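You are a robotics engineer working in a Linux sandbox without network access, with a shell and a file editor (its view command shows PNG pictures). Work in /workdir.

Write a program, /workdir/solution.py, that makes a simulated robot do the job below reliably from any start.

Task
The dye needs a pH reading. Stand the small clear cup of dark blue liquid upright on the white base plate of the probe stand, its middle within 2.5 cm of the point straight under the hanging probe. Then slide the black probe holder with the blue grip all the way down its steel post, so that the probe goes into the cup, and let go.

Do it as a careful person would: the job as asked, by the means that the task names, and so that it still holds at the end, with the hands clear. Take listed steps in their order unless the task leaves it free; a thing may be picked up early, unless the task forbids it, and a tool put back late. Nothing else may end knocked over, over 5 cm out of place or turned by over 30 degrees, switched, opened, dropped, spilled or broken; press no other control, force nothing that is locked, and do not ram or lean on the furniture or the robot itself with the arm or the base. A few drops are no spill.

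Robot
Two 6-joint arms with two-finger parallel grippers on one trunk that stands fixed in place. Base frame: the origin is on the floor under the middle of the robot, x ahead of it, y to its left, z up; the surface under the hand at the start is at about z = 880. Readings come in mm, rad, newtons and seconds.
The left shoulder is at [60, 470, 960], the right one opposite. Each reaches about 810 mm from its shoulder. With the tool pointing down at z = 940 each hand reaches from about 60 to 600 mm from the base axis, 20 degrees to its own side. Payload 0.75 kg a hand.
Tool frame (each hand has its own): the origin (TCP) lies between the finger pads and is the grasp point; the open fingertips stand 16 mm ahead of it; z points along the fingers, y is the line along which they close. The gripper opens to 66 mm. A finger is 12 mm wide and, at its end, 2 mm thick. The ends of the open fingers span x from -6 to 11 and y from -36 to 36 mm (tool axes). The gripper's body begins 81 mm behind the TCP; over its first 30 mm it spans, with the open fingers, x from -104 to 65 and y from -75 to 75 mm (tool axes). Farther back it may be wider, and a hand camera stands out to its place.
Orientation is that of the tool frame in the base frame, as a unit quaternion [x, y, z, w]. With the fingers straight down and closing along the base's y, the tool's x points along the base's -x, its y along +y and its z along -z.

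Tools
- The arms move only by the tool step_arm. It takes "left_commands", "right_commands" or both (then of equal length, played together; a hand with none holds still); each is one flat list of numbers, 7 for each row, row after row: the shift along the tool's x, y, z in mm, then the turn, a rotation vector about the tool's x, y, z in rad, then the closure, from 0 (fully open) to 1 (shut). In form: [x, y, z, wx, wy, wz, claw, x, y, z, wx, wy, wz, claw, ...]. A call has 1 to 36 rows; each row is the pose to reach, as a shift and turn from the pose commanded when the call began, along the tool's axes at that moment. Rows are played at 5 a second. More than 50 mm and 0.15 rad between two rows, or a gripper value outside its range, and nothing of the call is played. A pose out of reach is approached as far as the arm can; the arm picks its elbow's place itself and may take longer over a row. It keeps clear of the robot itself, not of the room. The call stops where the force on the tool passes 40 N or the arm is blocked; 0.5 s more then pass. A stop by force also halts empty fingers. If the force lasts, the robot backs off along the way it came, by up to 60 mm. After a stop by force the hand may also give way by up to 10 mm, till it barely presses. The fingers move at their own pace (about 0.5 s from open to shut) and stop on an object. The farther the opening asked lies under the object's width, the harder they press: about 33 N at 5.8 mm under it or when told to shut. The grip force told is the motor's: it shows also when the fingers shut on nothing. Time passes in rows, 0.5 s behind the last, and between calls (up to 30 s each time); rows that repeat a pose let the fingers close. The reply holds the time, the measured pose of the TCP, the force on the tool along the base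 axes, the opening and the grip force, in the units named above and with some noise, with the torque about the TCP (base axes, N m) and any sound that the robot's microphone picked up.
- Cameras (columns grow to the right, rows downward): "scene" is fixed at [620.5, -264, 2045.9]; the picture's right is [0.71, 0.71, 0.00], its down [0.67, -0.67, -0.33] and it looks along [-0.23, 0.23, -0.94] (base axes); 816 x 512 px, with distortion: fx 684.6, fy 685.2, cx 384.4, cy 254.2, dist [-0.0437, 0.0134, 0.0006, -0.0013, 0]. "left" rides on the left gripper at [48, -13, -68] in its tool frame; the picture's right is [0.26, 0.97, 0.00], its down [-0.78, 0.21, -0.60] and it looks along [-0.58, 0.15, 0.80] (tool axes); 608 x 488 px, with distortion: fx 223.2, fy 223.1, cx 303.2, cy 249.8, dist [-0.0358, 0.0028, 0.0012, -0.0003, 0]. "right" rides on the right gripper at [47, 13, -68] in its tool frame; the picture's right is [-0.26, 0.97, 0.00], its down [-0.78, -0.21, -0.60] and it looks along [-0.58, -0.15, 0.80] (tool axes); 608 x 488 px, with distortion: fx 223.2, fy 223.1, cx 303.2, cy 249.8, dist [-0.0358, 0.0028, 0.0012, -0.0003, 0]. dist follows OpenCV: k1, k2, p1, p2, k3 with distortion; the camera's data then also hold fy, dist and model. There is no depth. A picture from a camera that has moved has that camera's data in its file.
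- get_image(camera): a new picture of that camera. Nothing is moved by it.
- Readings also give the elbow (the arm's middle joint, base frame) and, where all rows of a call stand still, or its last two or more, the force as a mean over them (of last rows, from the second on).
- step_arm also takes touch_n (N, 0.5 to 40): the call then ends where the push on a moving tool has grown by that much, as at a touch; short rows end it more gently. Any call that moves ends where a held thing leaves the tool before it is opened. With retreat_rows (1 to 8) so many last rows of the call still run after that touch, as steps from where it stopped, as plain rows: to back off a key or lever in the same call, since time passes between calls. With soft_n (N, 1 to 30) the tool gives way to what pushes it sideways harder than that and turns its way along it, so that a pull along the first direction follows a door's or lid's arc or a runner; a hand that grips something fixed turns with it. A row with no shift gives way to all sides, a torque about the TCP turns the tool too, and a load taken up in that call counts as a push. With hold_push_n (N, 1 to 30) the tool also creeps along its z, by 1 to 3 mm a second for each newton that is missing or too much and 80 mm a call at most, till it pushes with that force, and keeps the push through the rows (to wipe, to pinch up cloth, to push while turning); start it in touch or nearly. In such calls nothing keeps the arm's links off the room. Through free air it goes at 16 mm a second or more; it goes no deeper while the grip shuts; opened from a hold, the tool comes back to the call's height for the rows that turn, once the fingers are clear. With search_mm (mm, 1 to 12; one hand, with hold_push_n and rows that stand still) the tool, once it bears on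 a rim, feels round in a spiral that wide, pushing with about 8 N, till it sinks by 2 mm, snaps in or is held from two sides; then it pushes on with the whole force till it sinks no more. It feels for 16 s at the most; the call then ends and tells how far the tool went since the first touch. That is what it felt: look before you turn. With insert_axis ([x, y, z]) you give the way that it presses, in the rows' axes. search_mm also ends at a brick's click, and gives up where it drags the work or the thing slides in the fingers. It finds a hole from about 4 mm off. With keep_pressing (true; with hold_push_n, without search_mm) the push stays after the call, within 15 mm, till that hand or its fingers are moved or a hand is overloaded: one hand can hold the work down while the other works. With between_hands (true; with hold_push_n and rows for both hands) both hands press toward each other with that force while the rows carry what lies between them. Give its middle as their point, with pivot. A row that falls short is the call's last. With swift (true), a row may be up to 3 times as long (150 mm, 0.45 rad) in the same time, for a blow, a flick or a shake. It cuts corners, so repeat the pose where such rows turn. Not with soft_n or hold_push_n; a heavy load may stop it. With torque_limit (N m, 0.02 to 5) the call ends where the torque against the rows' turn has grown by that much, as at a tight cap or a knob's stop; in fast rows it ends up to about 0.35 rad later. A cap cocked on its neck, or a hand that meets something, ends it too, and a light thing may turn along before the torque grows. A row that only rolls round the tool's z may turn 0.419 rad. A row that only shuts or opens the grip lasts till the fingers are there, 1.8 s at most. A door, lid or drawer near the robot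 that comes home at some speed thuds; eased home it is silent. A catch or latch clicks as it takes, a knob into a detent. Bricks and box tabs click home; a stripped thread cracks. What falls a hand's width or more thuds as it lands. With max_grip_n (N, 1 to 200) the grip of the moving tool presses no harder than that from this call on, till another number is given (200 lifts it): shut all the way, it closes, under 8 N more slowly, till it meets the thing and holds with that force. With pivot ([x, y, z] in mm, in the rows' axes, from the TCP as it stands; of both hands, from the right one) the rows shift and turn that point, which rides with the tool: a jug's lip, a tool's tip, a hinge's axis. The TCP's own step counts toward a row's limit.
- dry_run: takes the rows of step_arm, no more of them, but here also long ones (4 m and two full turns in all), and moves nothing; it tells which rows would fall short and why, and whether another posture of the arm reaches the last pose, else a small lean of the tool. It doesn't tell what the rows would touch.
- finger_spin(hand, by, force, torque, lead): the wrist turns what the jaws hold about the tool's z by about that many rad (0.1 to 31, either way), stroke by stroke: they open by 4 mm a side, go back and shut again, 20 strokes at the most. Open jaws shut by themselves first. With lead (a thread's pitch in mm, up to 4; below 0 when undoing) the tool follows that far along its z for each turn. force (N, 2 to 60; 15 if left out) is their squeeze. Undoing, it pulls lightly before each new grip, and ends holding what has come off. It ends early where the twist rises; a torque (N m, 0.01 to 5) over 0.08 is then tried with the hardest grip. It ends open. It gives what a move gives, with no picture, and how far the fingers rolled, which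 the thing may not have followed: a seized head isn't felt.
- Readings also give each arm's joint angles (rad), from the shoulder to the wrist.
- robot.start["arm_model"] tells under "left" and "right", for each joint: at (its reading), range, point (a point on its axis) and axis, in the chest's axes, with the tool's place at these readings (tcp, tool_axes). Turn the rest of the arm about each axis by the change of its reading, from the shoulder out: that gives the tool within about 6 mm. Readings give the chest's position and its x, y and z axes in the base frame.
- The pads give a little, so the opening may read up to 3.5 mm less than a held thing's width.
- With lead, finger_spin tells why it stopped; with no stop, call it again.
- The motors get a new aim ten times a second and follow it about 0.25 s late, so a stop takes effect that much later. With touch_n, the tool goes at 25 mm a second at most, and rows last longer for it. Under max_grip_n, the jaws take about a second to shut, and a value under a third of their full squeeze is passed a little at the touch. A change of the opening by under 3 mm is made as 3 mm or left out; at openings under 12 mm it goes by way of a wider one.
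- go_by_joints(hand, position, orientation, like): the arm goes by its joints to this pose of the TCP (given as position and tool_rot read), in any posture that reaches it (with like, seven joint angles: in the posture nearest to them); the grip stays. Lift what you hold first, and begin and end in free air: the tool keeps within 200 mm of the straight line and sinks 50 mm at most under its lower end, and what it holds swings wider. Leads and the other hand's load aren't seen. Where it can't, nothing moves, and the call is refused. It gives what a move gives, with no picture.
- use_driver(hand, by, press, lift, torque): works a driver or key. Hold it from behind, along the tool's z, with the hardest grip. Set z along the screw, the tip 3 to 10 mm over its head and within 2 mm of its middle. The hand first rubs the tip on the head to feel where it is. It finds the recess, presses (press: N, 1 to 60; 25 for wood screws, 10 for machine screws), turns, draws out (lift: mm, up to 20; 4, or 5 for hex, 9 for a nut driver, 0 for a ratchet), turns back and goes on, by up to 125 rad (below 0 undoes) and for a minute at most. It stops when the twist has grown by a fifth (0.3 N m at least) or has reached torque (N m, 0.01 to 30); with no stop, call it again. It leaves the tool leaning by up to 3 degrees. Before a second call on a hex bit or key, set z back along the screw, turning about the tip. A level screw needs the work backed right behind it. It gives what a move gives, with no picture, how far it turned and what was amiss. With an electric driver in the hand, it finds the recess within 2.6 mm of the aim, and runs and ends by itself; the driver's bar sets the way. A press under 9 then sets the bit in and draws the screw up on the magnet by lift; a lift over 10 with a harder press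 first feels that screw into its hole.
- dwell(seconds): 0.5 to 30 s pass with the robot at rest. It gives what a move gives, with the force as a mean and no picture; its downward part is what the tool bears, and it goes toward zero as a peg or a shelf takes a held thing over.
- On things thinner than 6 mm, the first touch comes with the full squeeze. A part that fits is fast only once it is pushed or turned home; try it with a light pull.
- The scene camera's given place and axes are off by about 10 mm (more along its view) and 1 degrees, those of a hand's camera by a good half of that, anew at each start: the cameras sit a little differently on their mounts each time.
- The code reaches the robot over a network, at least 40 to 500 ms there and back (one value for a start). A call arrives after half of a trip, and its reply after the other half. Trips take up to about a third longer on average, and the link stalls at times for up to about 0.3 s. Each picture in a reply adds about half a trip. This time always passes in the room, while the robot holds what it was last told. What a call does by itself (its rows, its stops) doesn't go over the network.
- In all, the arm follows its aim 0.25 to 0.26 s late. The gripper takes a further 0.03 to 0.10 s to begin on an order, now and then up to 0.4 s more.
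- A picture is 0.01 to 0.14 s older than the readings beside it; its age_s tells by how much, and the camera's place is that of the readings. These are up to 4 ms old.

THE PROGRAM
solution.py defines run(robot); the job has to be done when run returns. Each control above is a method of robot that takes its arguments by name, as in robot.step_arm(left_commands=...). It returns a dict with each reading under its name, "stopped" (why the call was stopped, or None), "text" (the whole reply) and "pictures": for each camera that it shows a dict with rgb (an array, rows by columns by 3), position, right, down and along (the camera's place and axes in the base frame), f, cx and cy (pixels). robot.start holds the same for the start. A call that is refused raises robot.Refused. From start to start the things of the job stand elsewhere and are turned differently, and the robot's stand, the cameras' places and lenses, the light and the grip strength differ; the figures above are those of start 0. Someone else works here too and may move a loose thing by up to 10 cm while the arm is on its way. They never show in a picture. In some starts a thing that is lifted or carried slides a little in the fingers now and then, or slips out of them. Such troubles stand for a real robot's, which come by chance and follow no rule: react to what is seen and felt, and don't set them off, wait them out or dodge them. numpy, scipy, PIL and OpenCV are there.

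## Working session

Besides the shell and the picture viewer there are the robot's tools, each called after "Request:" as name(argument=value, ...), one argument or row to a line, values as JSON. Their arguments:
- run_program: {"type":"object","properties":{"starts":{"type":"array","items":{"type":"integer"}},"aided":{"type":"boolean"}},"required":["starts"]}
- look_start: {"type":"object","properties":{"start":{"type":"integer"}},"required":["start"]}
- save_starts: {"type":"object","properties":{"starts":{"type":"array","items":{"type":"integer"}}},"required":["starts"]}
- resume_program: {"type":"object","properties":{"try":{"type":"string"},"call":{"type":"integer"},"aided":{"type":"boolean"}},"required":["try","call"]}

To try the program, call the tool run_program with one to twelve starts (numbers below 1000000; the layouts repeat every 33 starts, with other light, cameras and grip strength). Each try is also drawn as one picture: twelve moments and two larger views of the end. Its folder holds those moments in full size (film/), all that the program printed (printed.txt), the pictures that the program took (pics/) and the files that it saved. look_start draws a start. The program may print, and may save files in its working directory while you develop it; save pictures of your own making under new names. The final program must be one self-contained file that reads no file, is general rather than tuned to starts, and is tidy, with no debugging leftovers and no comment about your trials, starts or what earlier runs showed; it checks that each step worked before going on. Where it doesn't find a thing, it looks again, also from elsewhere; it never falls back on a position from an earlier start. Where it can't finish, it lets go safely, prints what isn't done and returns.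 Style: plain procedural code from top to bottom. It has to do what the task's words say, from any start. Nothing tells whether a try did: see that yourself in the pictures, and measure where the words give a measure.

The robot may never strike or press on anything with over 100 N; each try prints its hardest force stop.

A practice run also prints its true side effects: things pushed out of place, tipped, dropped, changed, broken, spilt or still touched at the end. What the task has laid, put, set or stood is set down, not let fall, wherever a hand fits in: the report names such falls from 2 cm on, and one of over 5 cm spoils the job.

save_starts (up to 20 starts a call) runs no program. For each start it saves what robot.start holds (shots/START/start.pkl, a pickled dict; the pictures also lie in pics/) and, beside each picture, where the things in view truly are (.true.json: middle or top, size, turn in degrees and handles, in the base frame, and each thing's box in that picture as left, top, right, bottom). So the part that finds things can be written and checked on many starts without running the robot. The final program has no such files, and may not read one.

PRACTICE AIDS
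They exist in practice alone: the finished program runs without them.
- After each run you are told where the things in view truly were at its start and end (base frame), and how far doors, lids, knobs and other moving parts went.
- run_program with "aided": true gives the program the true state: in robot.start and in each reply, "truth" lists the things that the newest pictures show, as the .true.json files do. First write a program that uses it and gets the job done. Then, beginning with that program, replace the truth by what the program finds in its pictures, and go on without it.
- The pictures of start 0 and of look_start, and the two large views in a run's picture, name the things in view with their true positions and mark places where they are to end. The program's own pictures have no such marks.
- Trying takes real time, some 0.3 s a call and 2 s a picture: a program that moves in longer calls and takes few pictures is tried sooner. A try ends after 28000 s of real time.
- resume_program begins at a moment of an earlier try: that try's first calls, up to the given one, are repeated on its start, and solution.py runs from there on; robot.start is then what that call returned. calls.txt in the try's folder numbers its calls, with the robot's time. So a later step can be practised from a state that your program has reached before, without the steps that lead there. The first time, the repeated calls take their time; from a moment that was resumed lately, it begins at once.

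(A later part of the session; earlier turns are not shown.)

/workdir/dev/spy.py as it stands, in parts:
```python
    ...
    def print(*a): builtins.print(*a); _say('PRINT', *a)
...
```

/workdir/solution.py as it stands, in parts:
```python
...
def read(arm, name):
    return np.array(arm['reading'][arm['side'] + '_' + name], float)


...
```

View /workdir/runs/030_start2322/film.png

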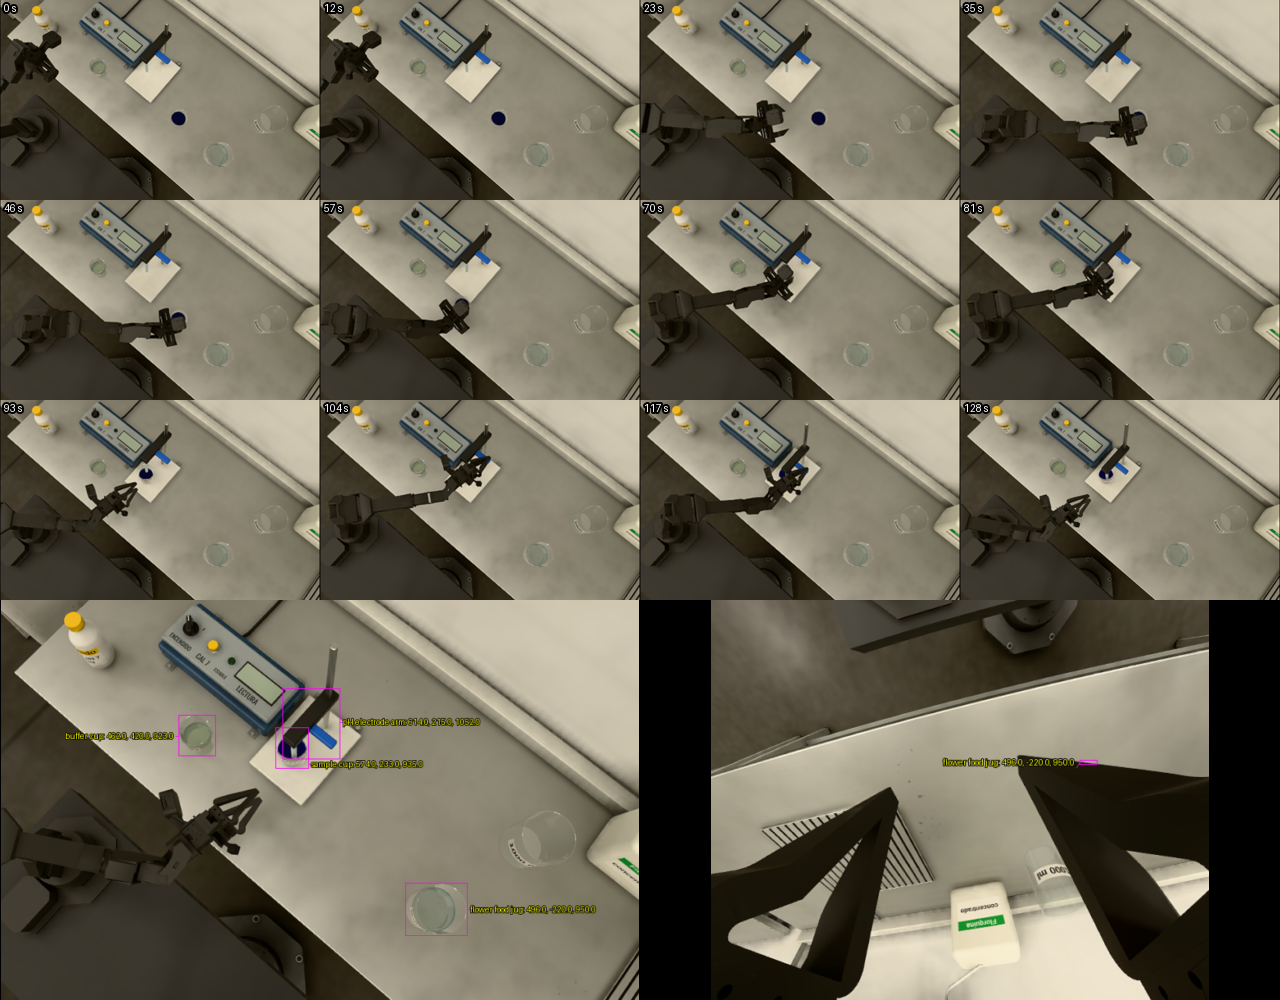

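```bash
cd /workdir && cmp solution.py dev/main_v5.py && echo identical && python -c "import ast;ast.parse(open('solution.py').read());print('parses')" && wc -l solution.py && grep -nE "open\(|pickle|truth|np\.load|imread|imwrite|\.save\(" solution.py; ls runs | tail -3
```

```text
identical
parses
737 solution.py
030_start2322
030_start2356
030_start2390
```

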